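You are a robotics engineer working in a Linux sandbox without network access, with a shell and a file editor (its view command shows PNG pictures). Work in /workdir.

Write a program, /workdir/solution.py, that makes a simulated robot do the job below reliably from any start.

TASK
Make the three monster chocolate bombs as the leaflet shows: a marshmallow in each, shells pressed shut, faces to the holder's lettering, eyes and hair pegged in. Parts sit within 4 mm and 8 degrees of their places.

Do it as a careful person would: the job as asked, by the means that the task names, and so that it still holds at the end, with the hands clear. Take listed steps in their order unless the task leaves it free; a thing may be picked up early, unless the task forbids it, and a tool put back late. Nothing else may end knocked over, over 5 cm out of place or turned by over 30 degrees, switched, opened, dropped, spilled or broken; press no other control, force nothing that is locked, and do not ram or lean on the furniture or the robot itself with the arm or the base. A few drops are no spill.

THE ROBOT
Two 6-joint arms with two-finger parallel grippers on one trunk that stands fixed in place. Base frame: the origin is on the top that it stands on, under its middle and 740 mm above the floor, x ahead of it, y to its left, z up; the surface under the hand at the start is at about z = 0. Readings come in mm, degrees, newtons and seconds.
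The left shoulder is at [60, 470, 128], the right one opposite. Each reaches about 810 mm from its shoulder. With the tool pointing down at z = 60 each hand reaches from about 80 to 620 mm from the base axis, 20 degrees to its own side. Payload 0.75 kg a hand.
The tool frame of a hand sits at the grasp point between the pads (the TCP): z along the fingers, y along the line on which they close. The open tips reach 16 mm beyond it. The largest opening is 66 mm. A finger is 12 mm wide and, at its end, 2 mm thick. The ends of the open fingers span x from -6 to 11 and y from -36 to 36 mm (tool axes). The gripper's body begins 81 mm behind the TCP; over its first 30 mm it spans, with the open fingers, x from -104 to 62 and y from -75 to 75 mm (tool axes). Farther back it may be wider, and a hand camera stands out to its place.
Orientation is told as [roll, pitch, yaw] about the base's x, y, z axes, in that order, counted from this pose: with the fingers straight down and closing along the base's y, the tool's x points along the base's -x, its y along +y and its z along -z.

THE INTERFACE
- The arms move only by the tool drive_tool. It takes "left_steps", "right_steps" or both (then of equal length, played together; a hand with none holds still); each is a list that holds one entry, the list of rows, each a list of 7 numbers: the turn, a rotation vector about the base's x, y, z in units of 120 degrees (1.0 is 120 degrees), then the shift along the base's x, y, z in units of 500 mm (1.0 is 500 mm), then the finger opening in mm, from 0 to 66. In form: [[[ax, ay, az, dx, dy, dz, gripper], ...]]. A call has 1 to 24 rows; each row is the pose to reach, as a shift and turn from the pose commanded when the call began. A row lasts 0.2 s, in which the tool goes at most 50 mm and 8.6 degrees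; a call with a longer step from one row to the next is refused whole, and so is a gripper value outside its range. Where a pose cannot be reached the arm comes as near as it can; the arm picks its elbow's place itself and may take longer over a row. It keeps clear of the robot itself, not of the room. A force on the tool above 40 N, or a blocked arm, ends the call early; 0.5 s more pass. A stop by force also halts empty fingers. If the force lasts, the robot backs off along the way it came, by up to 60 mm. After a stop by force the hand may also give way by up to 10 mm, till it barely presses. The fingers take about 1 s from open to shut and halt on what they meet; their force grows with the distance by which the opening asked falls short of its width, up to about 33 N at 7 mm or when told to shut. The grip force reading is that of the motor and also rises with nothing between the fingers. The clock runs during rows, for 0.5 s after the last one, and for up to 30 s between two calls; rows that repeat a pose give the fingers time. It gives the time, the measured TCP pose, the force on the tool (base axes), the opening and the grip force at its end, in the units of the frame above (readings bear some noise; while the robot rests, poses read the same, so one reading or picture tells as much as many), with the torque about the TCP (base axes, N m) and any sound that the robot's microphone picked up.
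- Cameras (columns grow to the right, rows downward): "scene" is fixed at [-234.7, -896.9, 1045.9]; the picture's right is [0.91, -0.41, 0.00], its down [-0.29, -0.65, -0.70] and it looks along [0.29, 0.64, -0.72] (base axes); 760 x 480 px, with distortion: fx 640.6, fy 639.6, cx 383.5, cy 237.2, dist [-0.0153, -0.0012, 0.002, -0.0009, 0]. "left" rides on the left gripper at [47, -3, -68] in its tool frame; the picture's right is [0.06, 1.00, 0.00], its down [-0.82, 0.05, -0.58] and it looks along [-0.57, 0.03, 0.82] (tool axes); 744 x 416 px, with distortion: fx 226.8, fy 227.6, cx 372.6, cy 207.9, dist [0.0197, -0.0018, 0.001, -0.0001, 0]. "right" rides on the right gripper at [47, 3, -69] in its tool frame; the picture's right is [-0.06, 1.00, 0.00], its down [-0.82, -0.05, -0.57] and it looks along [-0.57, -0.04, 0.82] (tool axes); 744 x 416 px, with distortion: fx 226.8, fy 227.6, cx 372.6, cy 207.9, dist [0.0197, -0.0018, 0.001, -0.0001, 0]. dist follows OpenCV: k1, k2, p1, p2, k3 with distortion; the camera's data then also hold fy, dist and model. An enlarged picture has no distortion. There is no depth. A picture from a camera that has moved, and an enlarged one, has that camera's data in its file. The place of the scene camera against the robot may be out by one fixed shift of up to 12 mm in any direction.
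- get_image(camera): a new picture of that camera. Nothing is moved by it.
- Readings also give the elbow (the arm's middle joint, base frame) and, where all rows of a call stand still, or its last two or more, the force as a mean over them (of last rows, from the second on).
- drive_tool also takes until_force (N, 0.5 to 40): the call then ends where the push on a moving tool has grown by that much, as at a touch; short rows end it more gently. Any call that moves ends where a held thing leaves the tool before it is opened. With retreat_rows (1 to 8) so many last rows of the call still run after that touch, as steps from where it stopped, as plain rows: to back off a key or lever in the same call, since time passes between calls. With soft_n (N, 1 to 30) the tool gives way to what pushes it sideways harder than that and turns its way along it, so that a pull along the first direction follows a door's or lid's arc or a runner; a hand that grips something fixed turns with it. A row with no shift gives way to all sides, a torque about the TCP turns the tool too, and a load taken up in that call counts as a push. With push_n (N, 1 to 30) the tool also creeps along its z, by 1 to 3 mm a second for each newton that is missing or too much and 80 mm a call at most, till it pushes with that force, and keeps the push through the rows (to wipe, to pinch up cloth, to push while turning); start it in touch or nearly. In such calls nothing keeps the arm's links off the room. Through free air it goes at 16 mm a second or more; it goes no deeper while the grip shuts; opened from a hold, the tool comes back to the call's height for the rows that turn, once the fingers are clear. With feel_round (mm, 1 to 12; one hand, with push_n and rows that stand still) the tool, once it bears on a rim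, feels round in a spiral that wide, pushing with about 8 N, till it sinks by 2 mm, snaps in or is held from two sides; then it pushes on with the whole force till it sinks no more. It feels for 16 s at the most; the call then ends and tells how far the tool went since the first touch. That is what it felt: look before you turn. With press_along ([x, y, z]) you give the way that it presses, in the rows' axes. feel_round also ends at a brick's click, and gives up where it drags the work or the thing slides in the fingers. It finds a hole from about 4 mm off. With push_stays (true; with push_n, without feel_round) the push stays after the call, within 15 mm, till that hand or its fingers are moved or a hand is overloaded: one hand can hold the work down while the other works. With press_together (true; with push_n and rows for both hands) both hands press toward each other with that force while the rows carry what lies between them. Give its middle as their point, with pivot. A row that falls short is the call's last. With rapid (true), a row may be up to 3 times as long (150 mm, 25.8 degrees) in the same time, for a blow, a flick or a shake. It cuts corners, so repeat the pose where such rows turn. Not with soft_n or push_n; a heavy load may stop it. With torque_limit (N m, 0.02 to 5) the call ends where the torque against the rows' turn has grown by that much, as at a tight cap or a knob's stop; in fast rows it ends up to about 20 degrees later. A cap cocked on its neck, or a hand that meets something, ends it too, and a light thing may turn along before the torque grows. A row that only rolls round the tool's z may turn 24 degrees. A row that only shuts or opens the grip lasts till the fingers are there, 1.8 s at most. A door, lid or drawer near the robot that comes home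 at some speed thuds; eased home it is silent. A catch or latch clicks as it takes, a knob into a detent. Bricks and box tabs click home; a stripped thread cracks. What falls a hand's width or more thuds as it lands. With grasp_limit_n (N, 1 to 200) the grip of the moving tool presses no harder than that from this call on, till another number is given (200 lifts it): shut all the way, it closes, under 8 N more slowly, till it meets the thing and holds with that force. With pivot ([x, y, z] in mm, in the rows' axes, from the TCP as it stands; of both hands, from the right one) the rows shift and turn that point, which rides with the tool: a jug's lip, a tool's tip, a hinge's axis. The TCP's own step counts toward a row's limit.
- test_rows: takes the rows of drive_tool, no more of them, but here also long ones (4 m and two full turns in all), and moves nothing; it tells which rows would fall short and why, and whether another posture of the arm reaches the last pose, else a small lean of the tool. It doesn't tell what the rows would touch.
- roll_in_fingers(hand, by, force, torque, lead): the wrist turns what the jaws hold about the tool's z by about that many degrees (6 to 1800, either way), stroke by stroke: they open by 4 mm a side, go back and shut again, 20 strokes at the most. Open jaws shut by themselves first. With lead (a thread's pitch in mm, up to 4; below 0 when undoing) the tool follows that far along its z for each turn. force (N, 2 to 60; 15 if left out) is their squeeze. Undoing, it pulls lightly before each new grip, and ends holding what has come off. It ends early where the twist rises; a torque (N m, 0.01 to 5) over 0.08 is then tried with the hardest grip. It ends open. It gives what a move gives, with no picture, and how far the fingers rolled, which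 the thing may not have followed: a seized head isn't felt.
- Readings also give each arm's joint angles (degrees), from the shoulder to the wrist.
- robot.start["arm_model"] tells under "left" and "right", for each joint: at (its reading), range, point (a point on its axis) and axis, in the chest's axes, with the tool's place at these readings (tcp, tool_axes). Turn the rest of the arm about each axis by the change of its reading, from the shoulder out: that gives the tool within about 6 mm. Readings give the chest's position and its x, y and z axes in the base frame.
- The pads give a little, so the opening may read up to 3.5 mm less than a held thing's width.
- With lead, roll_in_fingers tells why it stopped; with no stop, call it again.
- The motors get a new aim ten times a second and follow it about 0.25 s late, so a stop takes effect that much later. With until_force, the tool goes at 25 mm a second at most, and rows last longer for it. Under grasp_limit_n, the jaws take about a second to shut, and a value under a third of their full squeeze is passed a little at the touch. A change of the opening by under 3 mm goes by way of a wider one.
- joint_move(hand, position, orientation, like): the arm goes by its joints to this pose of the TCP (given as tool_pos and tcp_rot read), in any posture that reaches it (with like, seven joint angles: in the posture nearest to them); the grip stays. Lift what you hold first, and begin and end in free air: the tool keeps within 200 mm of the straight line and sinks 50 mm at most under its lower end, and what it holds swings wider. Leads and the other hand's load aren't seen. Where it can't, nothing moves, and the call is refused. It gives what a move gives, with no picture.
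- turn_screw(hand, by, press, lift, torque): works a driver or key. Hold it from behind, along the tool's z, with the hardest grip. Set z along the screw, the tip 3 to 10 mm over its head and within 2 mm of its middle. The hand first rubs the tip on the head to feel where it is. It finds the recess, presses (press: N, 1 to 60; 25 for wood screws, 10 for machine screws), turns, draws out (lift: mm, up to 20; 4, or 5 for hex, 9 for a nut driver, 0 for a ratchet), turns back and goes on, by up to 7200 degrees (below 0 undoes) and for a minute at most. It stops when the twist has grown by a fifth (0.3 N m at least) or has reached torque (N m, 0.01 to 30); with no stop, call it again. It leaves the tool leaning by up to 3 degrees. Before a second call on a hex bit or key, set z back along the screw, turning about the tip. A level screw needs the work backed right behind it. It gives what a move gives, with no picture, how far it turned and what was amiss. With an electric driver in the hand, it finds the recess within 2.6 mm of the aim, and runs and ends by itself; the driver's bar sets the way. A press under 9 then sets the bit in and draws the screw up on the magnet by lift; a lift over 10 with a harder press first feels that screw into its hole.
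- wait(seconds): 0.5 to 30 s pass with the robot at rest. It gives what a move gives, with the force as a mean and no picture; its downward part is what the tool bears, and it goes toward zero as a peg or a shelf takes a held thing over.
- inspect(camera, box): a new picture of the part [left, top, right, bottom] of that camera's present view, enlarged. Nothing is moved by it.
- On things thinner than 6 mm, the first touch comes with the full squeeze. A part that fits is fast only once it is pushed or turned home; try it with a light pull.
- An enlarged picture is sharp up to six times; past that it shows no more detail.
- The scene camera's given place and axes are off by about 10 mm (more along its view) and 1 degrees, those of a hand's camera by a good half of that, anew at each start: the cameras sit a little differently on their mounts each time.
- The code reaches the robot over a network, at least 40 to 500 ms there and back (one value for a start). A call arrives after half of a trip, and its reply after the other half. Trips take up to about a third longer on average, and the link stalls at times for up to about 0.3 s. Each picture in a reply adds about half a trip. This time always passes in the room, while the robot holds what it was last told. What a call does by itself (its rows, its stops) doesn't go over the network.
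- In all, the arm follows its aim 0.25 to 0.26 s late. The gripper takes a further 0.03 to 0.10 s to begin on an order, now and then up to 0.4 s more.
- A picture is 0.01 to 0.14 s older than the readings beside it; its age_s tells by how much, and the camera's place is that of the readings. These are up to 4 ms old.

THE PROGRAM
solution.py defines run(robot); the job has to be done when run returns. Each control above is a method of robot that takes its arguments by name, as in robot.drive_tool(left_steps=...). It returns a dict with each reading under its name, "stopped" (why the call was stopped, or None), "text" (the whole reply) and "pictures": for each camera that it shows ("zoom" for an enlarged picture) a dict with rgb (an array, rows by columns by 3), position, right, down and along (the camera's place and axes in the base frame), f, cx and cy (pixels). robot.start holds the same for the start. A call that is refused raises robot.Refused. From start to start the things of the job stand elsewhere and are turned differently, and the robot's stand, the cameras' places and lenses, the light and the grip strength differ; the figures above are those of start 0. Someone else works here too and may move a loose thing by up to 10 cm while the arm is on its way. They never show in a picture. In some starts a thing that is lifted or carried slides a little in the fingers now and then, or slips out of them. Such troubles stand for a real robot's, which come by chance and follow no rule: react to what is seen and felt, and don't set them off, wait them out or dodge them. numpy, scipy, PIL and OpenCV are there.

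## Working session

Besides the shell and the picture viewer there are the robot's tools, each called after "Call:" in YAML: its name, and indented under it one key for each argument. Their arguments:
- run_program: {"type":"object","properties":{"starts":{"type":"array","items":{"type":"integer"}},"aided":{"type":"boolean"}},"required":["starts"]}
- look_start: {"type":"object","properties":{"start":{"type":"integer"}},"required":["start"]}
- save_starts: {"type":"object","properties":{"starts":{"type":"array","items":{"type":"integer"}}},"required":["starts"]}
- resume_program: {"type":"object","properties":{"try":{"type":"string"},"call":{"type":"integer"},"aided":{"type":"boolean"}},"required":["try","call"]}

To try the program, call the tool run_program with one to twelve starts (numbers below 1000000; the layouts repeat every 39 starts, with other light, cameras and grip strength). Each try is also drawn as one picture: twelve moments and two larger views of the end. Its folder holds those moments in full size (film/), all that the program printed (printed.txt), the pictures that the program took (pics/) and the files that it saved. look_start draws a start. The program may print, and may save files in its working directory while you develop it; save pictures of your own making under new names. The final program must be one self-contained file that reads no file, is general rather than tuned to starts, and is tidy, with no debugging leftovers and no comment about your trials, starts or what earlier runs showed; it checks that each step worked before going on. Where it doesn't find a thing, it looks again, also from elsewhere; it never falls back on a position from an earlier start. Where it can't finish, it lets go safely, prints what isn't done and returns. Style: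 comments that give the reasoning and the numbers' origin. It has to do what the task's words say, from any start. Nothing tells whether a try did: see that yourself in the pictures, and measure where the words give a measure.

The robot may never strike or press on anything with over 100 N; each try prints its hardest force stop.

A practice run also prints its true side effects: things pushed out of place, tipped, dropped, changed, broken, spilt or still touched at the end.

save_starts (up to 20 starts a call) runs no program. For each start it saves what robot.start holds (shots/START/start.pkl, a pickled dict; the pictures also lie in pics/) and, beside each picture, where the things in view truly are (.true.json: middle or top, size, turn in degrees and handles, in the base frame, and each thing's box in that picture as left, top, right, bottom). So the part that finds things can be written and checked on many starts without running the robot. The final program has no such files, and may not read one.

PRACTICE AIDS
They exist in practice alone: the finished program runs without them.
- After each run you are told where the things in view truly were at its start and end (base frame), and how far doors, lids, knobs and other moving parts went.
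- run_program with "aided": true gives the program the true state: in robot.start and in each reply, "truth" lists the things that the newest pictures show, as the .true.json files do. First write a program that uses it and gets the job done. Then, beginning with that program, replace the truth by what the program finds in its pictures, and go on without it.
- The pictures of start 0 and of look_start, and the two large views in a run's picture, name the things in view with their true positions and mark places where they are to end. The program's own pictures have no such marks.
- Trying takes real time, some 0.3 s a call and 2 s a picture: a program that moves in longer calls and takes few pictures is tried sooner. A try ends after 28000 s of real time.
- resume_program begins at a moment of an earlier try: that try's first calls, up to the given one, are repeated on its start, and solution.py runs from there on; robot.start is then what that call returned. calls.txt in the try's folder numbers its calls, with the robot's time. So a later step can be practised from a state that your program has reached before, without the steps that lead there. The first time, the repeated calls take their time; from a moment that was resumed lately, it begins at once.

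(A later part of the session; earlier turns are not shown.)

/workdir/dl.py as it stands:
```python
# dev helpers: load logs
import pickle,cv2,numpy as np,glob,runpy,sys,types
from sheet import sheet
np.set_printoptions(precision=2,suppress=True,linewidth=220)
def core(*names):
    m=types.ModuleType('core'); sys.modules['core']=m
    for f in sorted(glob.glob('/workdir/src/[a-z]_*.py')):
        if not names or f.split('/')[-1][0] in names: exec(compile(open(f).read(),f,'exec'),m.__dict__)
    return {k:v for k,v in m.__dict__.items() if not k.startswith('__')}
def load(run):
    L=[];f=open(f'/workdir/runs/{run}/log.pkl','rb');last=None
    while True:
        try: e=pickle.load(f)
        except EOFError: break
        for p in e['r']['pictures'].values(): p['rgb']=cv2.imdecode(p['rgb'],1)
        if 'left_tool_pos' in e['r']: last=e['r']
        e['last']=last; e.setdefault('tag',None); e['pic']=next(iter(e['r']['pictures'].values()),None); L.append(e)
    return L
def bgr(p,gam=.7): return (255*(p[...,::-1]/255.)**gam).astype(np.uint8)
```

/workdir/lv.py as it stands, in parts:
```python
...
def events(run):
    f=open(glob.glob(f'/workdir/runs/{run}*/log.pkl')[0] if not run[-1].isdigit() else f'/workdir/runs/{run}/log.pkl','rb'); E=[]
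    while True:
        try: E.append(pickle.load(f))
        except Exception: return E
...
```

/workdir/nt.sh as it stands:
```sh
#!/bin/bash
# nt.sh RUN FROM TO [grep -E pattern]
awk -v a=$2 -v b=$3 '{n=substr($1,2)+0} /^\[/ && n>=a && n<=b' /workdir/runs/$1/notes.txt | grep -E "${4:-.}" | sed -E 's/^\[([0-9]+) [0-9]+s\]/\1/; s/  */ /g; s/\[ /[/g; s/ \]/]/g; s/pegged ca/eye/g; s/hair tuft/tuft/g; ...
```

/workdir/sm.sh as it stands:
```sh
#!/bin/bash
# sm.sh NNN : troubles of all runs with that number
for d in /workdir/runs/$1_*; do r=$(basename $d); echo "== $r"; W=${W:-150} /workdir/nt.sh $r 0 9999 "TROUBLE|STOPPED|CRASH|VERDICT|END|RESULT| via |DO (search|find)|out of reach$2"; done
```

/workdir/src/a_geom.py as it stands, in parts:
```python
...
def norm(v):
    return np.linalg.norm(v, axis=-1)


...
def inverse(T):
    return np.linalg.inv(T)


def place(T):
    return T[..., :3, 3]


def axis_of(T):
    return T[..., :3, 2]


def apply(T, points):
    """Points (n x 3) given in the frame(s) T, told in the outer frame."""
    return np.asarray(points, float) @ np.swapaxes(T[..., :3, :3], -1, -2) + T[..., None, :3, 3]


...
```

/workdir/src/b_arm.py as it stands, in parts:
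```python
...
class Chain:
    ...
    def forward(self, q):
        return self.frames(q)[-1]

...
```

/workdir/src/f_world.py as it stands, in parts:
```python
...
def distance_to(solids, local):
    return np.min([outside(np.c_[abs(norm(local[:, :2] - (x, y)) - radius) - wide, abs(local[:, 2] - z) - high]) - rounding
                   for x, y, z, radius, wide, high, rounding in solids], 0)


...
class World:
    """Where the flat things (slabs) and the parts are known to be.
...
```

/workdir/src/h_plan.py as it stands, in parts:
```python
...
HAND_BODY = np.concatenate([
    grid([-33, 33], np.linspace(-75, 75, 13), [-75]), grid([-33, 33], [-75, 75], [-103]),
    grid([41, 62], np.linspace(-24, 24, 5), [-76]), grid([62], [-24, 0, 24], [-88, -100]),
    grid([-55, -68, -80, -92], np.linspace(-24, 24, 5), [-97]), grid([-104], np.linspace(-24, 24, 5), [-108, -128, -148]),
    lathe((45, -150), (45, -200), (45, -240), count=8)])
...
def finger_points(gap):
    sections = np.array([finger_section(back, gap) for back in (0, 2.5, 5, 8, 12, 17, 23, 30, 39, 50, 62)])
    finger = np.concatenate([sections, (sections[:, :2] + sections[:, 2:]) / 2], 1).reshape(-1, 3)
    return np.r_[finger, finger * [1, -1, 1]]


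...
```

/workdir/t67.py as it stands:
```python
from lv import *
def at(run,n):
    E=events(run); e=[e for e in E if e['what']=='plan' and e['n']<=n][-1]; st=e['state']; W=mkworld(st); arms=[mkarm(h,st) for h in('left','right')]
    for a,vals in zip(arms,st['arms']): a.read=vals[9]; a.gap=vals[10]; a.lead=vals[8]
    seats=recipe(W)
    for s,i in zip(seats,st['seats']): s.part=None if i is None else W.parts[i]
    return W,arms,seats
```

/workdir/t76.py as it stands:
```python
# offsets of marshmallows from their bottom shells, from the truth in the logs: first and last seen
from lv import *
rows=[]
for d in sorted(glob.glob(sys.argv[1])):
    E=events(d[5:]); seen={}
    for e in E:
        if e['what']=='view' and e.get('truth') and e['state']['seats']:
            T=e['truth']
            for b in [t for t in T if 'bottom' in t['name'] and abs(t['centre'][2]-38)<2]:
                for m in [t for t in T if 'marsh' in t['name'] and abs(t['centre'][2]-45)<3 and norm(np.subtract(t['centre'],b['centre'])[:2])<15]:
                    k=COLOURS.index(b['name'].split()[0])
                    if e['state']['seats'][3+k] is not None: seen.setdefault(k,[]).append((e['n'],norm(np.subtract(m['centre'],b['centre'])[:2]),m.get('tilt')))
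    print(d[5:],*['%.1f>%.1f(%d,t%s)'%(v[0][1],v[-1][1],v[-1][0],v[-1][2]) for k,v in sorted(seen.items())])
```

Call:
run_program:
  starts: [133,134,135,136,137,138,139,140,141,142]
  aided: true

```text
start 133: the program ran to its end; ended at 1105 s after 634 calls; force stops 0; side effects: none; picture: runs/043_start133/film.png
truly, at the start (base frame, mm): case holder middle [290.0, 8.0, 26.0], turned -90.0 degrees; green bottom shell middle [400.0, -97.0, 24.0], turned -58.0 degrees; large marshmallow middle [397.0, -377.0, 22.0], turned -163.0 degrees; pegged candy eye middle [370.0, -244.0, 21.0], turned -124.0 degrees; pegged candy eye middle [357.0, -351.0, 21.0], turned 139.0 degrees; hair tuft middle [176.0, -63.0, 24.0], turned 50.0 degrees; orange bottom shell middle [105.0, 244.0, 12.0], turned 102.0 degrees; large marshmallow middle [439.0, -362.0, 22.0], turned 140.0 degrees; pegged candy eye middle [112.0, -63.0, 9.0], turned 11.0 degrees; pegged candy eye middle [213.0, 30.0, 21.0], turned 110.0 degrees; hair tuft middle [143.0, -150.0, 24.0], turned 161.0 degrees; purple bottom shell middle [141.0, 150.0, 24.0], turned -161.0 degrees; large marshmallow middle [454.0, -160.0, 22.0], turned 178.0 degrees; pegged candy eye middle [404.0, -271.0, 21.0], turned -143.0 degrees; pegged candy eye middle [97.0, -11.0, 9.0], turned 45.0 degrees; hair tuft middle [200.0, -320.0, 24.0], turned -153.0 degrees
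truly, at the end (base frame, mm): case holder middle [290.0, 8.0, 26.0], turned -90.0 degrees; green bottom shell middle [289.0, 95.0, 38.0], turned -59.0 degrees; pegged candy eye middle [285.0, -85.0, 78.0], turned -85.0 degrees; pegged candy eye middle [285.0, 17.0, 78.0], turned 121.0 degrees; hair tuft middle [302.0, 95.0, 81.0], turned 60.0 degrees; orange bottom shell middle [289.0, 7.0, 38.0], turned 96.0 degrees; pegged candy eye middle [285.0, 85.0, 78.0], turned -51.0 degrees; pegged candy eye middle [285.0, 104.0, 78.0], turned 10.0 degrees; hair tuft middle [303.0, -76.0, 81.0], turned 170.0 degrees; purple bottom shell middle [289.0, -75.0, 38.0], turned -31.0 degrees; pegged candy eye middle [284.0, -2.0, 78.0], turned -52.0 degrees; pegged candy eye middle [286.0, -66.0, 78.0], turned 24.0 degrees; hair tuft middle [302.0, 7.0, 81.0], turned 164.0 degrees; green face shell middle [289.0, 95.0, 60.0], turned -90.0 degrees; orange face shell middle [289.0, 7.0, 60.0], turned -93.0 degrees; purple face shell middle [289.0, -75.0, 60.0], turned -90.0 degrees
All three bombs are made.
VERDICT off (2.3, 'tuft') tilt 0 yaws [1, -2, -2] unseen 3 troubles 0

start 134: the program ran to its end; ended at 1443 s after 756 calls; force stops 0; side effects: none; picture: runs/043_start134/film.png
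truly, at the start (base frame, mm): case holder middle [312.0, 16.0, 26.0], turned -78.0 degrees; green bottom shell middle [106.0, 163.0, 12.0], turned 0.0 degrees; large marshmallow middle [263.0, -153.0, 22.0], turned -129.0 degrees; pegged candy eye middle [174.0, -89.0, 21.0], turned -23.0 degrees; pegged candy eye middle [122.0, 87.0, 9.0], turned 49.0 degrees; hair tuft middle [234.0, -323.0, 24.0], turned -68.0 degrees; orange bottom shell middle [432.0, 314.0, 24.0], turned -4.0 degrees; large marshmallow middle [189.0, -126.0, 22.0], turned -138.0 degrees; pegged candy eye middle [371.0, -282.0, 21.0], turned 33.0 degrees; pegged candy eye middle [317.0, -150.0, 21.0], turned 140.0 degrees; hair tuft middle [421.0, -265.0, 24.0], turned -141.0 degrees; purple bottom shell middle [183.0, -8.0, 24.0], turned 11.0 degrees; large marshmallow middle [169.0, -333.0, 22.0], turned -164.0 degrees; pegged candy eye middle [279.0, -332.0, 21.0], turned 14.0 degrees; pegged candy eye middle [399.0, -323.0, 21.0], turned -38.0 degrees; hair tuft middle [121.0, -239.0, 12.0], turned -142.0 degrees
truly, at the end (base frame, mm): case holder middle [361.0, 32.0, 26.0], turned -77.0 degrees; green bottom shell middle [343.0, 114.0, 38.0], turned 0.0 degrees; pegged candy eye middle [341.0, 104.0, 78.0], turned 9.0 degrees; pegged candy eye middle [373.0, -43.0, 78.0], turned 16.0 degrees; hair tuft middle [374.0, 33.0, 81.0], turned 31.0 degrees; orange bottom shell middle [361.0, 31.0, 38.0], turned -7.0 degrees; pegged candy eye middle [355.0, 39.0, 78.0], turned 126.0 degrees; pegged candy eye middle [337.0, 122.0, 78.0], turned 111.0 degrees; hair tuft middle [393.0, -48.0, 81.0], turned 73.0 degrees; purple bottom shell middle [380.0, -51.0, 38.0], turned 7.0 degrees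; pegged candy eye middle [378.0, -62.0, 78.0], turned -53.0 degrees; pegged candy eye middle [359.0, 21.0, 78.0], turned 2.0 degrees; hair tuft middle [356.0, 117.0, 81.0], turned 118.0 degrees; green face shell middle [343.0, 114.0, 60.0], turned -77.0 degrees; orange face shell middle [361.0, 31.0, 60.0], turned -80.0 degrees; purple face shell middle [380.0, -51.0, 60.0], turned -76.0 degrees
All three bombs are made.
VERDICT off (2.0, 'tuft') tilt 0 yaws [0, -2, 2] unseen 3 troubles 1

start 135: the program ran to its end; ended at 1207 s after 672 calls; force stops 0; side effects: none; picture: runs/043_start135/film.png
truly, at the start (base frame, mm): case holder middle [290.0, 8.0, 26.0], turned -90.0 degrees; green bottom shell middle [107.0, 107.0, 12.0], turned -33.0 degrees; large marshmallow middle [412.0, -102.0, 22.0], turned 30.0 degrees; pegged candy eye middle [239.0, -155.0, 21.0], turned -117.0 degrees; pegged candy eye middle [444.0, -367.0, 21.0], turned 159.0 degrees; hair tuft middle [402.0, -260.0, 19.0], turned -103.0 degrees; orange bottom shell middle [125.0, 237.0, 18.0], turned 5.0 degrees; large marshmallow middle [146.0, -333.0, 22.0], turned -146.0 degrees; pegged candy eye middle [87.0, -184.0, 9.0], turned -119.0 degrees; pegged candy eye middle [370.0, -251.0, 21.0], turned 78.0 degrees; hair tuft middle [304.0, -371.0, 24.0], turned 124.0 degrees; purple bottom shell middle [400.0, 42.0, 24.0], turned -33.0 degrees; large marshmallow middle [485.0, -254.0, 11.0], turned -90.0 degrees; pegged candy eye middle [372.0, -372.0, 21.0], turned -55.0 degrees; pegged candy eye middle [290.0, -318.0, 21.0], turned 25.0 degrees; hair tuft middle [423.0, -278.0, 24.0], turned 22.0 degrees
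truly, at the end (base frame, mm): case holder middle [290.0, 8.0, 26.0], turned -90.0 degrees; green bottom shell middle [291.0, 91.0, 38.0], turned -20.0 degrees; pegged candy eye middle [286.0, -2.0, 78.0], turned -177.0 degrees; pegged candy eye middle [287.0, 82.0, 78.0], turned 172.0 degrees; hair tuft middle [304.0, 91.0, 81.0], turned 149.0 degrees; orange bottom shell middle [290.0, 7.0, 38.0], turned 17.0 degrees; pegged candy eye middle [285.0, -88.0, 78.0], turned -156.0 degrees; pegged candy eye middle [285.0, -69.0, 78.0], turned -3.0 degrees; hair tuft middle [303.0, 7.0, 81.0], turned 169.0 degrees; purple bottom shell middle [289.0, -78.0, 38.0], turned -87.0 degrees; pegged candy eye middle [287.0, 101.0, 78.0], turned -56.0 degrees; pegged candy eye middle [286.0, 16.0, 78.0], turned 52.0 degrees; hair tuft middle [303.0, -78.0, 81.0], turned 133.0 degrees; green face shell middle [291.0, 91.0, 60.0], turned -89.0 degrees; orange face shell middle [290.0, 7.0, 60.0], turned -90.0 degrees; purple face shell middle [289.0, -78.0, 60.0], turned -90.0 degrees
All three bombs are made.
VERDICT off (167.0, 'marsh') tilt 0 yaws [-1, 0, 1] unseen 0 troubles 0

start 136: the program ran to its end; ended at 1211 s after 620 calls; force stops 0; side effects: none; picture: runs/043_start136/film.png
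truly, at the start (base frame, mm): case holder middle [290.0, 8.0, 26.0], turned -90.0 degrees; green bottom shell middle [183.0, 32.0, 24.0], turned 125.0 degrees; large marshmallow middle [179.0, -30.0, 22.0], turned -91.0 degrees; pegged candy eye middle [375.0, -78.0, 21.0], turned 8.0 degrees; pegged candy eye middle [441.0, -303.0, 21.0], turned -54.0 degrees; hair tuft middle [392.0, -315.0, 24.0], turned -33.0 degrees; orange bottom shell middle [124.0, 214.0, 18.0], turned 168.0 degrees; large marshmallow middle [301.0, -401.0, 11.0], turned 0.0 degrees; pegged candy eye middle [216.0, -141.0, 21.0], turned -166.0 degrees; pegged candy eye middle [464.0, -243.0, 21.0], turned 34.0 degrees; hair tuft middle [252.0, -331.0, 24.0], turned -50.0 degrees; purple bottom shell middle [390.0, 377.0, 24.0], turned -85.0 degrees; large marshmallow middle [489.0, -317.0, 10.0], turned 37.0 degrees; pegged candy eye middle [392.0, 17.0, 21.0], turned -137.0 degrees; hair tuft middle [430.0, -240.0, 24.0], turned -26.0 degrees; green face shell middle [436.0, 78.0, 29.0], turned 105.0 degrees
truly, at the end (base frame, mm): case holder middle [290.0, 8.0, 26.0], turned -90.0 degrees; green bottom shell middle [291.0, 93.0, 38.0], turned 123.0 degrees; pegged candy eye middle [285.0, -2.0, 78.0], turned -73.0 degrees; pegged candy eye middle [285.0, 16.0, 78.0], turned -46.0 degrees; hair tuft middle [305.0, 93.0, 81.0], turned 78.0 degrees; orange bottom shell middle [289.0, 7.0, 38.0], turned 172.0 degrees; pegged candy eye middle [284.0, -88.0, 78.0], turned 154.0 degrees; pegged candy eye middle [285.0, -69.0, 78.0], turned 9.0 degrees; hair tuft middle [302.0, -79.0, 81.0], turned -71.0 degrees; purple bottom shell middle [289.0, -78.0, 38.0], turned -6.0 degrees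; pegged candy eye middle [287.0, 102.0, 78.0], turned -123.0 degrees; pegged candy eye middle [288.0, 83.0, 78.0], turned -25.0 degrees; hair tuft middle [302.0, 7.0, 81.0], turned 60.0 degrees; green face shell middle [291.0, 93.0, 60.0], turned -88.0 degrees; orange face shell middle [289.0, 7.0, 60.0], turned -88.0 degrees; purple face shell middle [289.0, -78.0, 60.0], turned -92.0 degrees
All three bombs are made.
VERDICT off (2.4, 'eye') tilt 0 yaws [2, 0, -2] unseen 3 troubles 0

start 137: the program ran to its end; ended at 1265 s after 673 calls; force stops 0; side effects: none; picture: runs/043_start137/film.png
truly, at the start (base frame, mm): case holder middle [290.0, 8.0, 26.0], turned -90.0 degrees; green bottom shell middle [408.0, 89.0, 24.0], turned -30.0 degrees; large marshmallow middle [227.0, -323.0, 22.0], turned -115.0 degrees; pegged candy eye middle [317.0, -438.0, 9.0], turned 19.0 degrees; pegged candy eye middle [146.0, -320.0, 21.0], turned -5.0 degrees; hair tuft middle [488.0, -327.0, 12.0], turned -46.0 degrees; orange bottom shell middle [421.0, -81.0, 24.0], turned -155.0 degrees; large marshmallow middle [201.0, -41.0, 22.0], turned 10.0 degrees; pegged candy eye middle [431.0, -286.0, 21.0], turned -96.0 degrees; pegged candy eye middle [389.0, -239.0, 21.0], turned 32.0 degrees; hair tuft middle [227.0, -362.0, 24.0], turned 13.0 degrees; purple bottom shell middle [123.0, 114.0, 18.0], turned -158.0 degrees; large marshmallow middle [394.0, -336.0, 22.0], turned -139.0 degrees; pegged candy eye middle [180.0, -344.0, 21.0], turned 135.0 degrees; pegged candy eye middle [179.0, -167.0, 21.0], turned -39.0 degrees; hair tuft middle [155.0, -111.0, 24.0], turned 132.0 degrees
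truly, at the end (base frame, mm): case holder middle [277.0, 86.0, 26.0], turned -90.0 degrees; green bottom shell middle [275.0, 171.0, 38.0], turned -35.0 degrees; pegged candy eye middle [271.0, 181.0, 78.0], turned 14.0 degrees; pegged candy eye middle [273.0, 94.0, 78.0], turned -125.0 degrees; hair tuft middle [291.0, -1.0, 81.0], turned -23.0 degrees; orange bottom shell middle [277.0, 84.0, 38.0], turned -150.0 degrees; pegged candy eye middle [274.0, 8.0, 78.0], turned -41.0 degrees; pegged candy eye middle [274.0, -10.0, 78.0], turned -52.0 degrees; hair tuft middle [291.0, 85.0, 81.0], turned 53.0 degrees; purple bottom shell middle [278.0, -1.0, 38.0], turned -163.0 degrees; pegged candy eye middle [273.0, 75.0, 78.0], turned 38.0 degrees; pegged candy eye middle [270.0, 161.0, 78.0], turned 14.0 degrees; hair tuft middle [288.0, 170.0, 81.0], turned 66.0 degrees; green face shell middle [275.0, 171.0, 60.0], turned -92.0 degrees; orange face shell middle [277.0, 84.0, 60.0], turned -90.0 degrees; purple face shell middle [278.0, -1.0, 60.0], turned -89.0 degrees
All three bombs are made.
VERDICT off (3.2, 'marsh') tilt 0 yaws [-3, 1, 0] unseen 0 troubles 1

start 138: the program ran to its end; ended at 1268 s after 615 calls; force stops 0; side effects: none; picture: runs/043_start138/film.png
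truly, at the start (base frame, mm): case holder middle [290.0, 8.0, 26.0], turned -90.0 degrees; green bottom shell middle [314.0, 185.0, 24.0], turned 88.0 degrees; large marshmallow middle [156.0, -149.0, 22.0], turned 72.0 degrees; pegged candy eye middle [457.0, -44.0, 21.0], turned 4.0 degrees; pegged candy eye middle [187.0, -268.0, 21.0], turned -123.0 degrees; hair tuft middle [374.0, 82.0, 24.0], turned -89.0 degrees; orange bottom shell middle [177.0, 178.0, 24.0], turned 174.0 degrees; large marshmallow middle [390.0, 31.0, 22.0], turned -20.0 degrees; pegged candy eye middle [356.0, -196.0, 21.0], turned 107.0 degrees; pegged candy eye middle [439.0, -356.0, 21.0], turned -79.0 degrees; hair tuft middle [197.0, 10.0, 24.0], turned 108.0 degrees; purple bottom shell middle [145.0, -89.0, 24.0], turned 6.0 degrees; large marshmallow middle [354.0, -310.0, 22.0], turned -47.0 degrees; pegged candy eye middle [268.0, -379.0, 21.0], turned 152.0 degrees; pegged candy eye middle [260.0, -314.0, 21.0], turned 28.0 degrees; hair tuft middle [343.0, -348.0, 24.0], turned 159.0 degrees
truly, at the end (base frame, mm): case holder middle [290.0, 8.0, 26.0], turned -90.0 degrees; green bottom shell middle [288.0, 93.0, 38.0], turned 92.0 degrees; pegged candy eye middle [284.0, 103.0, 78.0], turned -35.0 degrees; pegged candy eye middle [284.0, -2.0, 78.0], turned -40.0 degrees; hair tuft middle [302.0, -78.0, 81.0], turned 77.0 degrees; orange bottom shell middle [288.0, 8.0, 38.0], turned 179.0 degrees; pegged candy eye middle [283.0, 17.0, 78.0], turned -115.0 degrees; pegged candy eye middle [284.0, -68.0, 78.0], turned -73.0 degrees; hair tuft middle [301.0, 94.0, 81.0], turned 119.0 degrees; purple bottom shell middle [289.0, -78.0, 38.0], turned 6.0 degrees;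 pegged candy eye middle [284.0, 84.0, 78.0], turned 120.0 degrees; pegged candy eye middle [285.0, -88.0, 78.0], turned 10.0 degrees; hair tuft middle [301.0, 8.0, 81.0], turned -115.0 degrees; green face shell middle [288.0, 93.0, 60.0], turned -89.0 degrees; orange face shell middle [288.0, 8.0, 60.0], turned -88.0 degrees; purple face shell middle [289.0, -78.0, 60.0], turned -89.0 degrees
All three bombs are made.
VERDICT off (2.7, 'eye') tilt 0 yaws [1, 2, 1] unseen 3 troubles 1

start 139: the program ran to its end; ended at 1060 s after 614 calls; force stops 0; side effects: none; picture: runs/043_start139/film.png
truly, at the start (base frame, mm): case holder middle [290.0, 8.0, 26.0], turned -90.0 degrees; green bottom shell middle [436.0, -80.0, 24.0], turned 174.0 degrees; large marshmallow middle [445.0, -198.0, 22.0], turned 37.0 degrees; pegged candy eye middle [445.0, -329.0, 21.0], turned 149.0 degrees; pegged candy eye middle [432.0, -294.0, 21.0], turned 14.0 degrees; hair tuft middle [360.0, -319.0, 24.0], turned 75.0 degrees; orange bottom shell middle [254.0, 409.0, 18.0], turned 93.0 degrees; large marshmallow middle [487.0, -252.0, 10.0], turned 106.0 degrees; pegged candy eye middle [387.0, -218.0, 21.0], turned 117.0 degrees; pegged candy eye middle [117.0, -122.0, 9.0], turned 81.0 degrees; hair tuft middle [116.0, -11.0, 12.0], turned -131.0 degrees; purple bottom shell middle [402.0, 32.0, 24.0], turned -38.0 degrees; large marshmallow middle [437.0, -381.0, 22.0], turned -128.0 degrees; pegged candy eye middle [200.0, -145.0, 21.0], turned -93.0 degrees; pegged candy eye middle [173.0, -346.0, 21.0], turned -156.0 degrees; hair tuft middle [212.0, -313.0, 24.0], turned -64.0 degrees
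truly, at the end (base frame, mm): case holder middle [290.0, 7.0, 26.0], turned -90.0 degrees; green bottom shell middle [291.0, 92.0, 38.0], turned -175.0 degrees; pegged candy eye middle [288.0, 17.0, 78.0], turned 159.0 degrees; pegged candy eye middle [286.0, -88.0, 78.0], turned 10.0 degrees; hair tuft middle [305.0, 7.0, 81.0], turned 132.0 degrees; orange bottom shell middle [292.0, 8.0, 38.0], turned 55.0 degrees; pegged candy eye middle [287.0, -1.0, 78.0], turned 62.0 degrees; pegged candy eye middle [286.0, 102.0, 78.0], turned 108.0 degrees; hair tuft middle [304.0, 92.0, 81.0], turned -90.0 degrees; purple bottom shell middle [290.0, -78.0, 38.0], turned -83.0 degrees; pegged candy eye middle [287.0, -69.0, 78.0], turned -153.0 degrees; pegged candy eye middle [287.0, 82.0, 78.0], turned 119.0 degrees; hair tuft middle [304.0, -79.0, 81.0], turned 32.0 degrees; green face shell middle [291.0, 92.0, 60.0], turned -88.0 degrees; orange face shell middle [292.0, 8.0, 60.0], turned -92.0 degrees; purple face shell middle [290.0, -78.0, 60.0], turned -92.0 degrees
All three bombs are made.
VERDICT off (2.4, 'eye') tilt 0 yaws [1, -3, -2] unseen 3 troubles 0

start 140: the program ran to its end; ended at 1169 s after 583 calls; force stops 0; side effects: none; picture: runs/043_start140/film.png
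truly, at the start (base frame, mm): case holder middle [290.0, 8.0, 26.0], turned -90.0 degrees; green bottom shell middle [263.0, 229.0, 24.0], turned 35.0 degrees; large marshmallow middle [434.0, -225.0, 22.0], turned 89.0 degrees; pegged candy eye middle [459.0, -307.0, 21.0], turned 97.0 degrees; pegged candy eye middle [207.0, -165.0, 21.0], turned -162.0 degrees; hair tuft middle [493.0, -284.0, 12.0], turned -179.0 degrees; orange bottom shell middle [458.0, 290.0, 24.0], turned -42.0 degrees; large marshmallow middle [371.0, 69.0, 22.0], turned 0.0 degrees; pegged candy eye middle [410.0, -91.0, 21.0], turned -63.0 degrees; pegged candy eye middle [187.0, -37.0, 21.0], turned -33.0 degrees; hair tuft middle [367.0, -100.0, 24.0], turned -29.0 degrees; purple bottom shell middle [183.0, 142.0, 24.0], turned -25.0 degrees; large marshmallow middle [439.0, -347.0, 22.0], turned 155.0 degrees; pegged candy eye middle [149.0, -292.0, 21.0], turned -41.0 degrees; pegged candy eye middle [247.0, -157.0, 21.0], turned 73.0 degrees; hair tuft middle [242.0, -354.0, 24.0], turned -180.0 degrees
truly, at the end (base frame, mm): case holder middle [290.0, 8.0, 26.0], turned -90.0 degrees; green bottom shell middle [290.0, 93.0, 38.0], turned 37.0 degrees; pegged candy eye middle [286.0, 16.0, 78.0], turned 56.0 degrees; pegged candy eye middle [285.0, -3.0, 78.0], turned -179.0 degrees; hair tuft middle [303.0, -76.0, 81.0], turned -63.0 degrees; orange bottom shell middle [289.0, 6.0, 38.0], turned -45.0 degrees; pegged candy eye middle [286.0, -85.0, 78.0], turned -162.0 degrees; pegged candy eye middle [286.0, 102.0, 78.0], turned -21.0 degrees; hair tuft middle [303.0, 93.0, 81.0], turned -128.0 degrees; purple bottom shell middle [290.0, -76.0, 38.0], turned 87.0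 degrees; pegged candy eye middle [286.0, 83.0, 78.0], turned -131.0 degrees; pegged candy eye middle [286.0, -67.0, 78.0], turned 62.0 degrees; hair tuft middle [303.0, 6.0, 81.0], turned 139.0 degrees; green face shell middle [290.0, 93.0, 60.0], turned -89.0 degrees; orange face shell middle [289.0, 6.0, 60.0], turned -92.0 degrees; purple face shell middle [290.0, -76.0, 60.0], turned -90.0 degrees
All three bombs are made.
VERDICT off (2.2, 'orange bottom') tilt 0 yaws [1, -2, 0] unseen 0 troubles 1

start 141: the program ran to its end; ended at 1150 s after 618 calls; force stops 0; side effects: none; picture: runs/043_start141/film.png
truly, at the start (base frame, mm): case holder middle [295.0, -13.0, 26.0], turned 11.0 degrees; green bottom shell middle [275.0, 241.0, 24.0], turned -114.0 degrees; large marshmallow middle [305.0, -322.0, 22.0], turned -174.0 degrees; pegged candy eye middle [137.0, 32.0, 21.0], turned -10.0 degrees; pegged candy eye middle [187.0, -311.0, 21.0], turned 114.0 degrees; hair tuft middle [191.0, -142.0, 24.0], turned 67.0 degrees; orange bottom shell middle [461.0, 259.0, 24.0], turned -92.0 degrees; large marshmallow middle [480.0, -307.0, 10.0], turned -150.0 degrees; pegged candy eye middle [449.0, -186.0, 21.0], turned -125.0 degrees; pegged candy eye middle [463.0, -346.0, 21.0], turned 5.0 degrees; hair tuft middle [357.0, -312.0, 24.0], turned 51.0 degrees; purple bottom shell middle [183.0, 148.0, 24.0], turned -123.0 degrees; large marshmallow middle [118.0, -190.0, 10.0], turned -19.0 degrees; pegged candy eye middle [144.0, -255.0, 21.0], turned -12.0 degrees; hair tuft middle [190.0, -108.0, 24.0], turned -81.0 degrees; green face shell middle [277.0, 393.0, 29.0], turned -123.0 degrees
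truly, at the end (base frame, mm): case holder middle [295.0, -13.0, 26.0], turned 11.0 degrees; green bottom shell middle [212.0, -29.0, 38.0], turned -113.0 degrees; pegged candy eye middle [387.0, 1.0, 78.0], turned 177.0 degrees; pegged candy eye middle [285.0, -19.0, 78.0], turned 89.0 degrees; hair tuft middle [210.0, -16.0, 81.0], turned 63.0 degrees; orange bottom shell middle [293.0, -13.0, 38.0], turned -89.0 degrees; pegged candy eye middle [303.0, -15.0, 78.0], turned -65.0 degrees; pegged candy eye middle [204.0, -34.0, 78.0], turned -48.0 degrees; hair tuft middle [291.0, 0.0, 81.0], turned 55.0 degrees; purple bottom shell middle [376.0, 3.0, 38.0], turned -171.0 degrees; pegged candy eye middle [222.0, -31.0, 78.0], turned -35.0 degrees; pegged candy eye middle [368.0, -3.0, 78.0], turned -3.0 degrees; hair tuft middle [374.0, 16.0, 81.0], turned -127.0 degrees; green face shell middle [212.0, -29.0, 60.0], turned 10.0 degrees; orange face shell middle [293.0, -13.0, 60.0], turned 10.0 degrees; purple face shell middle [376.0, 3.0, 60.0], turned 11.0 degrees
All three bombs are made.
VERDICT off (2.4, 'purple bottom') tilt 0 yaws [-1, 0, 1] unseen 3 troubles 0

start 142: the program ran to its end; ended at 1182 s after 696 calls; force stops 0; side effects: none; picture: runs/043_start142/film.png
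truly, at the start (base frame, mm): case holder middle [290.0, 8.0, 26.0], turned -90.0 degrees; green bottom shell middle [107.0, 232.0, 12.0], turned -11.0 degrees; large marshmallow middle [147.0, -134.0, 22.0], turned 23.0 degrees; pegged candy eye middle [371.0, -136.0, 21.0], turned -162.0 degrees; pegged candy eye middle [374.0, -417.0, 9.0], turned -92.0 degrees; hair tuft middle [361.0, -291.0, 24.0], turned -137.0 degrees; orange bottom shell middle [400.0, -24.0, 24.0], turned 131.0 degrees; large marshmallow middle [240.0, -367.0, 22.0], turned 56.0 degrees; pegged candy eye middle [175.0, -209.0, 21.0], turned -110.0 degrees; pegged candy eye middle [436.0, -139.0, 21.0], turned -134.0 degrees; hair tuft middle [377.0, -336.0, 24.0], turned -122.0 degrees; purple bottom shell middle [464.0, 277.0, 24.0], turned -22.0 degrees; large marshmallow middle [159.0, -266.0, 22.0], turned -104.0 degrees; pegged candy eye middle [388.0, 69.0, 21.0], turned -157.0 degrees; pegged candy eye middle [213.0, -21.0, 21.0], turned -167.0 degrees; hair tuft middle [451.0, -307.0, 24.0], turned 31.0 degrees
truly, at the end (base frame, mm): case holder middle [290.0, 8.0, 26.0], turned -90.0 degrees; green bottom shell middle [290.0, 93.0, 38.0], turned -15.0 degrees; pegged candy eye middle [288.0, -3.0, 78.0], turned -5.0 degrees; pegged candy eye middle [287.0, -67.0, 78.0], turned -54.0 degrees; hair tuft middle [304.0, 93.0, 81.0], turned -59.0 degrees; orange bottom shell middle [291.0, 7.0, 38.0], turned 137.0 degrees; pegged candy eye middle [286.0, -86.0, 78.0], turned 121.0 degrees; pegged candy eye middle [288.0, 16.0, 78.0], turned -180.0 degrees; hair tuft middle [304.0, -77.0, 81.0], turned -123.0 degrees; purple bottom shell middle [290.0, -76.0, 38.0], turned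 -112.0 degrees; pegged candy eye middle [286.0, 84.0, 78.0], turned -89.0 degrees; pegged candy eye middle [287.0, 103.0, 78.0], turned 49.0 degrees; hair tuft middle [305.0, 6.0, 81.0], turned 112.0 degrees; green face shell middle [290.0, 93.0, 60.0], turned -92.0 degrees; orange face shell middle [291.0, 7.0, 60.0], turned -90.0 degrees; purple face shell middle [290.0, -76.0, 60.0], turned -91.0 degrees
All three bombs are made.
VERDICT off (2.7, 'tuft') tilt 0 yaws [-2, -1, -2] unseen 3 troubles 2
```

```bash
cd /workdir; cp -r src src_043; W=170 ./sm.sh 043 | grep -v "RESULT\|END"; python3 t76.py 'runs/043*'
```

```text
== 043_start133
437 PLAN eye [374 -242 21] tilt 180 cost 12.6 right lean 45 via [427.2 -348.9 19.4] tilt 90.0@90 yaw 90 3.1s
483 PLAN eye [97 -10 10] tilt 123 cost 8.1 left lean 18 via [425.6 351 19.4] tilt 90.0@90 yaw 90 2.2s
607 DO find_slab
633 VERDICT off (2.3, 'tuft') tilt 0 yaws [1, -2, -2] unseen 3 troubles 0
== 043_start134
157 TROUBLE the place for the gB is not as it was
165 DO find_slab
443 PLAN eye [368 -283 21] tilt 180 cost 13.1 right lean 45 via [165.3 -47.7 19.4] tilt 90.0@45 yaw 45 3.1s
516 DO find_slab
523 DO search_seats
546 DO search_all
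740 DO find_slab
755 VERDICT off (2.0, 'tuft') tilt 0 yaws [0, -2, 2] unseen 3 troubles 1
== 043_start135
220 PLAN mm [484 -252 11] tilt 86 cost 8.3 right lean 11 via [178.1 51.6 22.9] tilt 90.0@135 yaw 135 2.5s
449 PLAN eye [86 -184 9] tilt 180 cost 12.6 right lean 45 via [424.1 -347.9 19.4] tilt 90.0@90 yaw 90 3.1s
493 PLAN eye [369 -247 21] tilt 180 cost 12.9 right lean 45 via [424.1 -330.9 19.4] tilt 90.0@-90 yaw -90 2.4s
537 PLAN tuft [400 -258 20] tilt 89 cost 8.2 right lean 1 via [179 50.7 19.3] tilt 90.0@135 yaw 135 4.6s
632 DO find_slab
671 VERDICT off (167.0, 'marsh') tilt 0 yaws [-1, 0, 1] unseen 0 troubles 0
== 043_start136
314 PLAN pF [479 333 26] tilt 28 cost 5.1 left lean 21 via [179.2 -17.5 17] tilt 0.0@0 yaw 45 7.6s
509 PLAN tuft [396 -315 24] tilt 0 cost 13.4 right lean 52 via [187.1 15.5 19.4] tilt 90.0@-135 yaw -135 5.2s
603 DO find_slab
619 VERDICT off (2.4, 'eye') tilt 0 yaws [2, 0, -2] unseen 3 troubles 0
== 043_start137
149 TROUBLE the place for the gB is not as it was
157 DO find_slab
364 PLAN eye [171 -172 21] tilt 180 cost 12.4 left lean 45 via [421.6 343.5 19.4] tilt 90.0@90 yaw 90 13.0s
406 PLAN eye [302 -442 8] tilt 180 cost 12.9 right lean 45 via [372.8 -153.5 19.4] tilt 90.0@135 yaw 135 9.6s
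572 PLAN tuft [216 -366 24] tilt 0 cost 12.5 right lean 52 via [366.8 -158.8 19.3] tilt 90.0@90 yaw 90 3.1s
647 DO find_slab
672 VERDICT off (3.2, 'marsh') tilt 0 yaws [-3, 1, 0] unseen 0 troubles 1
== 043_start138
492 TROUBLE the tuft is no longer where it was
562 PLAN tuft [419 45 23] tilt 180 cost 12.4 right lean 52 via [423.5 -332.1 19.4] tilt 90.0@-90 yaw -90 2.6s
599 DO find_slab
614 VERDICT off (2.7, 'eye') tilt 0 yaws [1, 2, 1] unseen 3 troubles 1
== 043_start139
585 DO find_slab
613 VERDICT off (2.4, 'eye') tilt 0 yaws [1, -3, -2] unseen 3 troubles 0
== 043_start140
239 TROUBLE the gF is no longer where it was
567 DO find_slab
582 VERDICT off (2.2, 'oB') tilt 0 yaws [1, -2, 0] unseen 0 troubles 1
== 043_start141
578 DO find_slab
617 VERDICT off (2.4, 'pB') tilt 0 yaws [-1, 0, 1] unseen 3 troubles 0
== 043_start142
138 TROUBLE the gB is no longer where it was
495 PLAN eye [372 -415 8] tilt 180 cost 14.5 right lean 45 via [430 -348.4 19.4] tilt 90.0@135 yaw 135 2.6s
537 PLAN tuft [360 -290 23] tilt 0 cost 13.1 right lean 52 via [182.4 -50.1 19.3] tilt 90.0@135 yaw 135 4.9s
587 TROUBLE the tuft is no longer where it was
626 PLAN tuft [360 -341 20] tilt 89 cost 8.7 right lean 1 via [424 -353.7 19.3] tilt 90.0@90 yaw 90 2.1s
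668 DO find_slab
695 VERDICT off (2.7, 'tuft') tilt 0 yaws [-2, -1, -2] unseen 3 troubles 2
043_start133 1.4>2.0(632,t0) 1.0>1.4(632,t0) 1.0>1.0(632,t0)
043_start134 1.0>1.0(754,t0) 0.0>1.4(754,t0) 0.0>1.4(754,t0)
043_start135 1.0>1.0(670,t0) 1.0>1.0(670,t0) 0.0>2.0(670,t180)
043_start136 1.0>1.0(618,t0) 1.0>1.0(618,t0) 1.4>2.2(618,t0)
043_start137 1.0>1.4(671,t0) 1.4>1.0(671,t0) 0.0>1.0(671,t0)
043_start138 0.0>1.0(613,t0) 1.0>1.4(613,t0) 1.0>1.0(613,t0)
043_start139 2.0>2.0(612,t0) 1.0>1.0(612,t0) 0.0>1.0(572,t0)
043_start140 1.0>0.0(581,t0) 0.0>2.0(581,t0) 0.0>0.0(581,t0)
043_start141 1.4>1.0(616,t0) 1.4>1.0(616,t0) 1.0>1.4(616,t0)
043_start142 1.0>1.0(694,t0) 1.0>1.4(670,t0) 0.0>1.0(694,t0)
```

```bash
cd /workdir; W=180 ./nt.sh 043_start142 535 630 "PLAN|TROUBLE|->|descend|follow|grip"; echo; W=200 ./nt.sh 043_start134 80 150 "spots|-> (eye|pegged)"; W=200 ./nt.sh 043_start134 510 590 "spots|->|DO|id |PLAN"; cat > t99.py <<'E'
from lv import *
# where did the things of one name stand, as time went on
E=events(sys.argv[1]); p=np.array(eval(sys.argv[3])); last=None
for e in E:
    if e['what']=='view' and e.get('truth'):
        t=[(np.round(x['centre']).astype(int).tolist(),x.get('tilt')) for x in e['truth'] if sys.argv[2] in x['name'] and norm(np.subtract(x['centre'][:2],p))<30]
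        if t and t!=last: print(e['n'],t)
        if t: last=t; n=e['n']
        if t: print('   seen',e['n'],end='')
E
python3 t99.py 043_start142 tuft "[377,-336]"
```

```text
537 PLAN tuft [360 -290 23] tilt 0 cost 13.1 right lean 52 via [182.4 -50.1 19.3] tilt 90.0@135 yaw 135 4.9s
539 follow tuft 0.69 ok moved [0.5 -0.3 -1.1 0.1 -0.1 0] [360.4 -290.7 11.1] tilt 0.1@-158 yaw 2
543 descend 4 miss [0 0 2.1] rot 0.5 F [-1 -1 2]
544 grip 13.3
551 descend 3 miss [0.2 -0.2 -0.2] rot 0.4 F [0 0 1]
555 follow tuft 0.72 ok moved [-0.5 0.5 -1.3 0.1 0.1 0] [181.9 -49.6 18.1] tilt 89.9@135 yaw 146
555 PLAN tuft [174 -42 18] tilt 90 cost 5.4 left lean 45 to goal [302.2 93.7 69.7] tilt 0.5@47 yaw 179 2.7s
558 follow tuft 0.72 ok moved [1 -0.9 0.4 0.2 0.1 0.1] [182.9 -50.5 18.5] tilt 89.8@135 yaw 135
561 descend 3 miss [1 -0.7 -0.5] rot 0.7 F [-0 -1 2]
562 grip 13.6
572 descend 6 miss [0.3 -0.4 1.9] rot 0.5 F [2 -2 4]
584 PLAN tuft [376 -335 23] tilt 0 cost 0.1 right lean 0 to goal [303.6 7.3 68.1] tilt 0.2@45 yaw 177 1.4s
587 follow tuft 0.1 BAD moved [-4.8 -4.4 -0.3 0.1 -0.1 -0] [370.8 -339.7 11.7] tilt 0.1@-143 yaw 0
587 TROUBLE the tuft is no longer where it was
602 -> tuft [360.2 -340.6 19.8] tilt 88.8@-169 yaw 115
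602 PLAN tuft [450 -306 23] tilt 0 cost 0.1 right lean 0 to goal [303.6 7.3 68.1] tilt 0.2@45 yaw 177 1.3s
604 follow tuft 0.66 ok moved [0.4 -1.1 0 -0 0.2 -0] [450.2 -306.8 12.1] tilt 0.2@15 yaw -3
607 descend 3 miss [-0.3 0.1 0.9] rot 0.3 F [1 1 2]
608 grip 13.4
615 descend 4 miss [0.3 0.1 0] rot 0.5 F [3 6 -0]
626 PLAN tuft [360 -341 20] tilt 89 cost 8.7 right lean 1 via [424 -353.7 19.3] tilt 90.0@90 yaw 90 2.1s
628 follow tuft 0.77 ok moved [0.2 0.4 -1.4 0.1 -0.4 0.4] [371.5 -338 18.4] tilt 90.4@-168 yaw 97

99 -> eye [170.2 -87.5 20.8] tilt 0.1@163 yaw 1
106 -> eye [276 -331.1 21] tilt 0.2@139 yaw 2
120 -> eye [313.6 -148.9 21] tilt 0.2@-73 yaw -10
122 -> eye [368.3 -282.6 20.6] tilt 179.9@56 yaw 178
128 -> eye [396.4 -321.7 20.8] tilt 0.2@-11 yaw 3
134 spots dark[453 337]0.56 dark[126 82]0.55 dark[122 134]0.54 dark[532 -204]0.53 dark[328 397]0.50 dark[235 -304]0.49 white[173 536]0.52 white[349 536]0.32 white[142 21]0.26 white[253 85]0.26
138 spots dark[453 337]0.56 dark[126 82]0.55 dark[122 134]0.54 dark[532 -204]0.53 dark[328 397]0.50 dark[235 -304]0.49 white[173 536]0.52 white[349 536]0.32 white[142 21]0.26 white[253 85]0.26
144 spots dark[453 337]0.56 dark[126 82]0.55 dark[122 134]0.54 dark[532 -204]0.53 dark[328 397]0.50 dark[235 -304]0.49 white[173 536]0.52 white[349 536]0.32 white[142 21]0.26 white[253 85]0.26
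148 spots dark[453 337]0.56 dark[126 82]0.55 dark[122 134]0.54 dark[532 -204]0.53 dark[328 397]0.50 dark[235 -304]0.49 white[173 536]0.52 white[349 536]0.32 white[142 21]0.26 white[253 85]0.26
516 DO find_slab
523 DO search_seats
526 id white [371 -43 83] 1 eye/78:0.59 eye/180:0.45 eye/115:0.41
528 id white [371 -43 83] 2 eye/78:0.59 eye/180:0.36 eye/51:0.36
531 id white [371 -43 83] 3 eye/110:0.34 eye/95:0.33 eye/56:0.27
533 id white [352 119 83] 1 eye/128:0.40 mm/92:0.38 eye/41:0.34
536 id white [352 119 83] 2 eye/180:0.33 eye/91:0.33 mm/92:0.28
538 id white [371 36 84] 1 eye/88:0.46 eye/52:0.44 eye/127:0.43
541 id white [371 36 84] 2 eye/49:0.38 eye/83:0.37 eye/119:0.35
543 id white [390 -47 83] 1 eye/48:0.49 eye/41:0.47 eye/42:0.46
546 id white [390 -47 83] 2 eye/52:0.47 eye/87:0.27 eye/39:0.25
546 DO search_all
580 spots dark[576 -201]0.57 dark[244 -304]0.53 dark[536 -202]0.53 dark[214 -304]0.48 dark[279 -304]0.45 dark[125 81]0.43 dark[439 -382]0.43 white[23 -193]0.73 white[171 537]0.49 white[20 166]0.47 whi
582 id white [24 -193 9] 1 mm/0:0.00 mm/90:0.00 eye/0:0.00
584 id white [24 -193 9] 2 mm/0:0.00 mm/90:0.00 eye/0:0.00
584 spots dark[576 -201]0.57 dark[244 -304]0.53 dark[536 -202]0.53 dark[214 -304]0.48 dark[279 -304]0.45 dark[125 81]0.43 dark[439 -382]0.43 white[23 -193]0.73 white[171 537]0.49 white[20 166]0.47 whi
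588 id white [171 537 9] 1 eye/81:0.24 mm/87:0.17 mm/0:0.14
3 [([377, -336, 24], 0)]
   seen 3   seen 5   seen 7   seen 9   seen 11   seen 13   seen 15   seen 17   seen 19   seen 21   seen 23   seen 25   seen 28   seen 30   seen 32   seen 34   seen 36   seen 38   seen 40   seen 42   seen 44   seen 46   seen 48   seen 50   seen 52   seen 54   seen 56   seen 58   seen 61   seen 63   seen 65   seen 68   seen 71   seen 73   seen 76   seen 78   seen 80   seen 83   seen 85   seen 87   seen 89   seen 91   seen 93   seen 95   seen 97   seen 99   seen 101   seen 103   seen 106   seen 108   seen 110   seen 112   seen 114   seen 116   seen 118   seen 121   seen 123   seen 125   seen 127   seen 129   seen 131   seen 134   seen 136   seen 138   seen 141   seen 143   seen 145   seen 147   seen 149   seen 151   seen 153   seen 160   seen 167   seen 171   seen 182   seen 189   seen 193   seen 200   seen 210   seen 213   seen 220   seen 228   seen 230   seen 237   seen 245   seen 248   seen 255   seen 263   seen 265   seen 272   seen 279   seen 282   seen 289   seen 300   seen 302   seen 311   seen 318   seen 335   seen 337   seen 344   seen 351   seen 364   seen 366   seen 374   seen 381   seen 398   seen 401   seen 409   seen 422   seen 425   seen 433   seen 446   seen 448   seen 455   seen 469   seen 471   seen 479   seen 495   seen 497   seen 505   seen 512   seen 515   seen 523   seen 537   seen 539548 [([361, -341, 20], 90)]
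   seen 548   seen 555   seen 558   seen 566   seen 584   seen 587   seen 590   seen 592   seen 594   seen 596   seen 598   seen 600   seen 602   seen 604   seen 611   seen 626   seen 628
```

```bash
cd /workdir; cat > t100.py <<'E'
from t67 import *
W,arms,seats=at('043_start142',537); E=events('043_start142')
tgt=min(W.parts,key=lambda p:norm(p.centre-[360,-290,23])); nb=min(W.parts,key=lambda p:norm(p.centre-[377,-336,23])); print(tgt.centre,nb.centre)
W2=World(); W2.parts=[nb]
for e in E:
    if e['what']=='drive' and 537<=e['n']<=548:
        a=arms[e['hand']=='right']; T=a.forward(e['read']+a.zero_error)
        f=apply(T,finger_points(25)); b=apply(T,HAND_BODY)
        d=lambda P: distance_to(nb.kind.solids,apply(inverse(nb.pose),P))
        print(e['n'],e['hand'],place(T).round(1),axis_of(T).round(2),'finger',d(f).min().round(1),finger_points(25)[d(f).argmin()].round(0),'body',d(b).min().round(1),HAND_BODY[d(b).argmin()])
E
python3 t100.py; python3 lv.py 043_start142 539 548
```

```text
[ 359.92 -290.4    23.47] [ 375.63 -335.34   23.32]
538 right [ 361.5 -305.7   61.6] [-0.16  0.77 -0.62] finger 26.7 [-12.  16. -14.] body 61.8 [-33.   12.5 -75. ]
540 right [ 363.8 -304.2   41.3] [-0.16  0.77 -0.61] finger 9.4 [-16.  17. -23.] body 47.2 [-33.   0. -75.]
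541 right [ 363.7 -302.3   33.7] [-0.16  0.78 -0.61] finger 5.9 [-16.  17. -23.] body 41.7 [-33.   0. -75.]
542 right [ 361.4 -303.    28.5] [-0.17  0.78 -0.61] finger 3.8 [-20.  18. -34.] body 40.0 [-33.   12.5 -75. ]
545 right [ 364.4 -302.1   59.3] [-0.16  0.78 -0.61] finger 26.2 [-12.  16. -14.] body 57.6 [-33.   0. -75.]
547 right [176.4 -42.6  63. ] [ 0.43 -0.42 -0.8 ] finger 334.2 [ -1. -14.  16.] body 365.1 [-92. -24. -97.]
```

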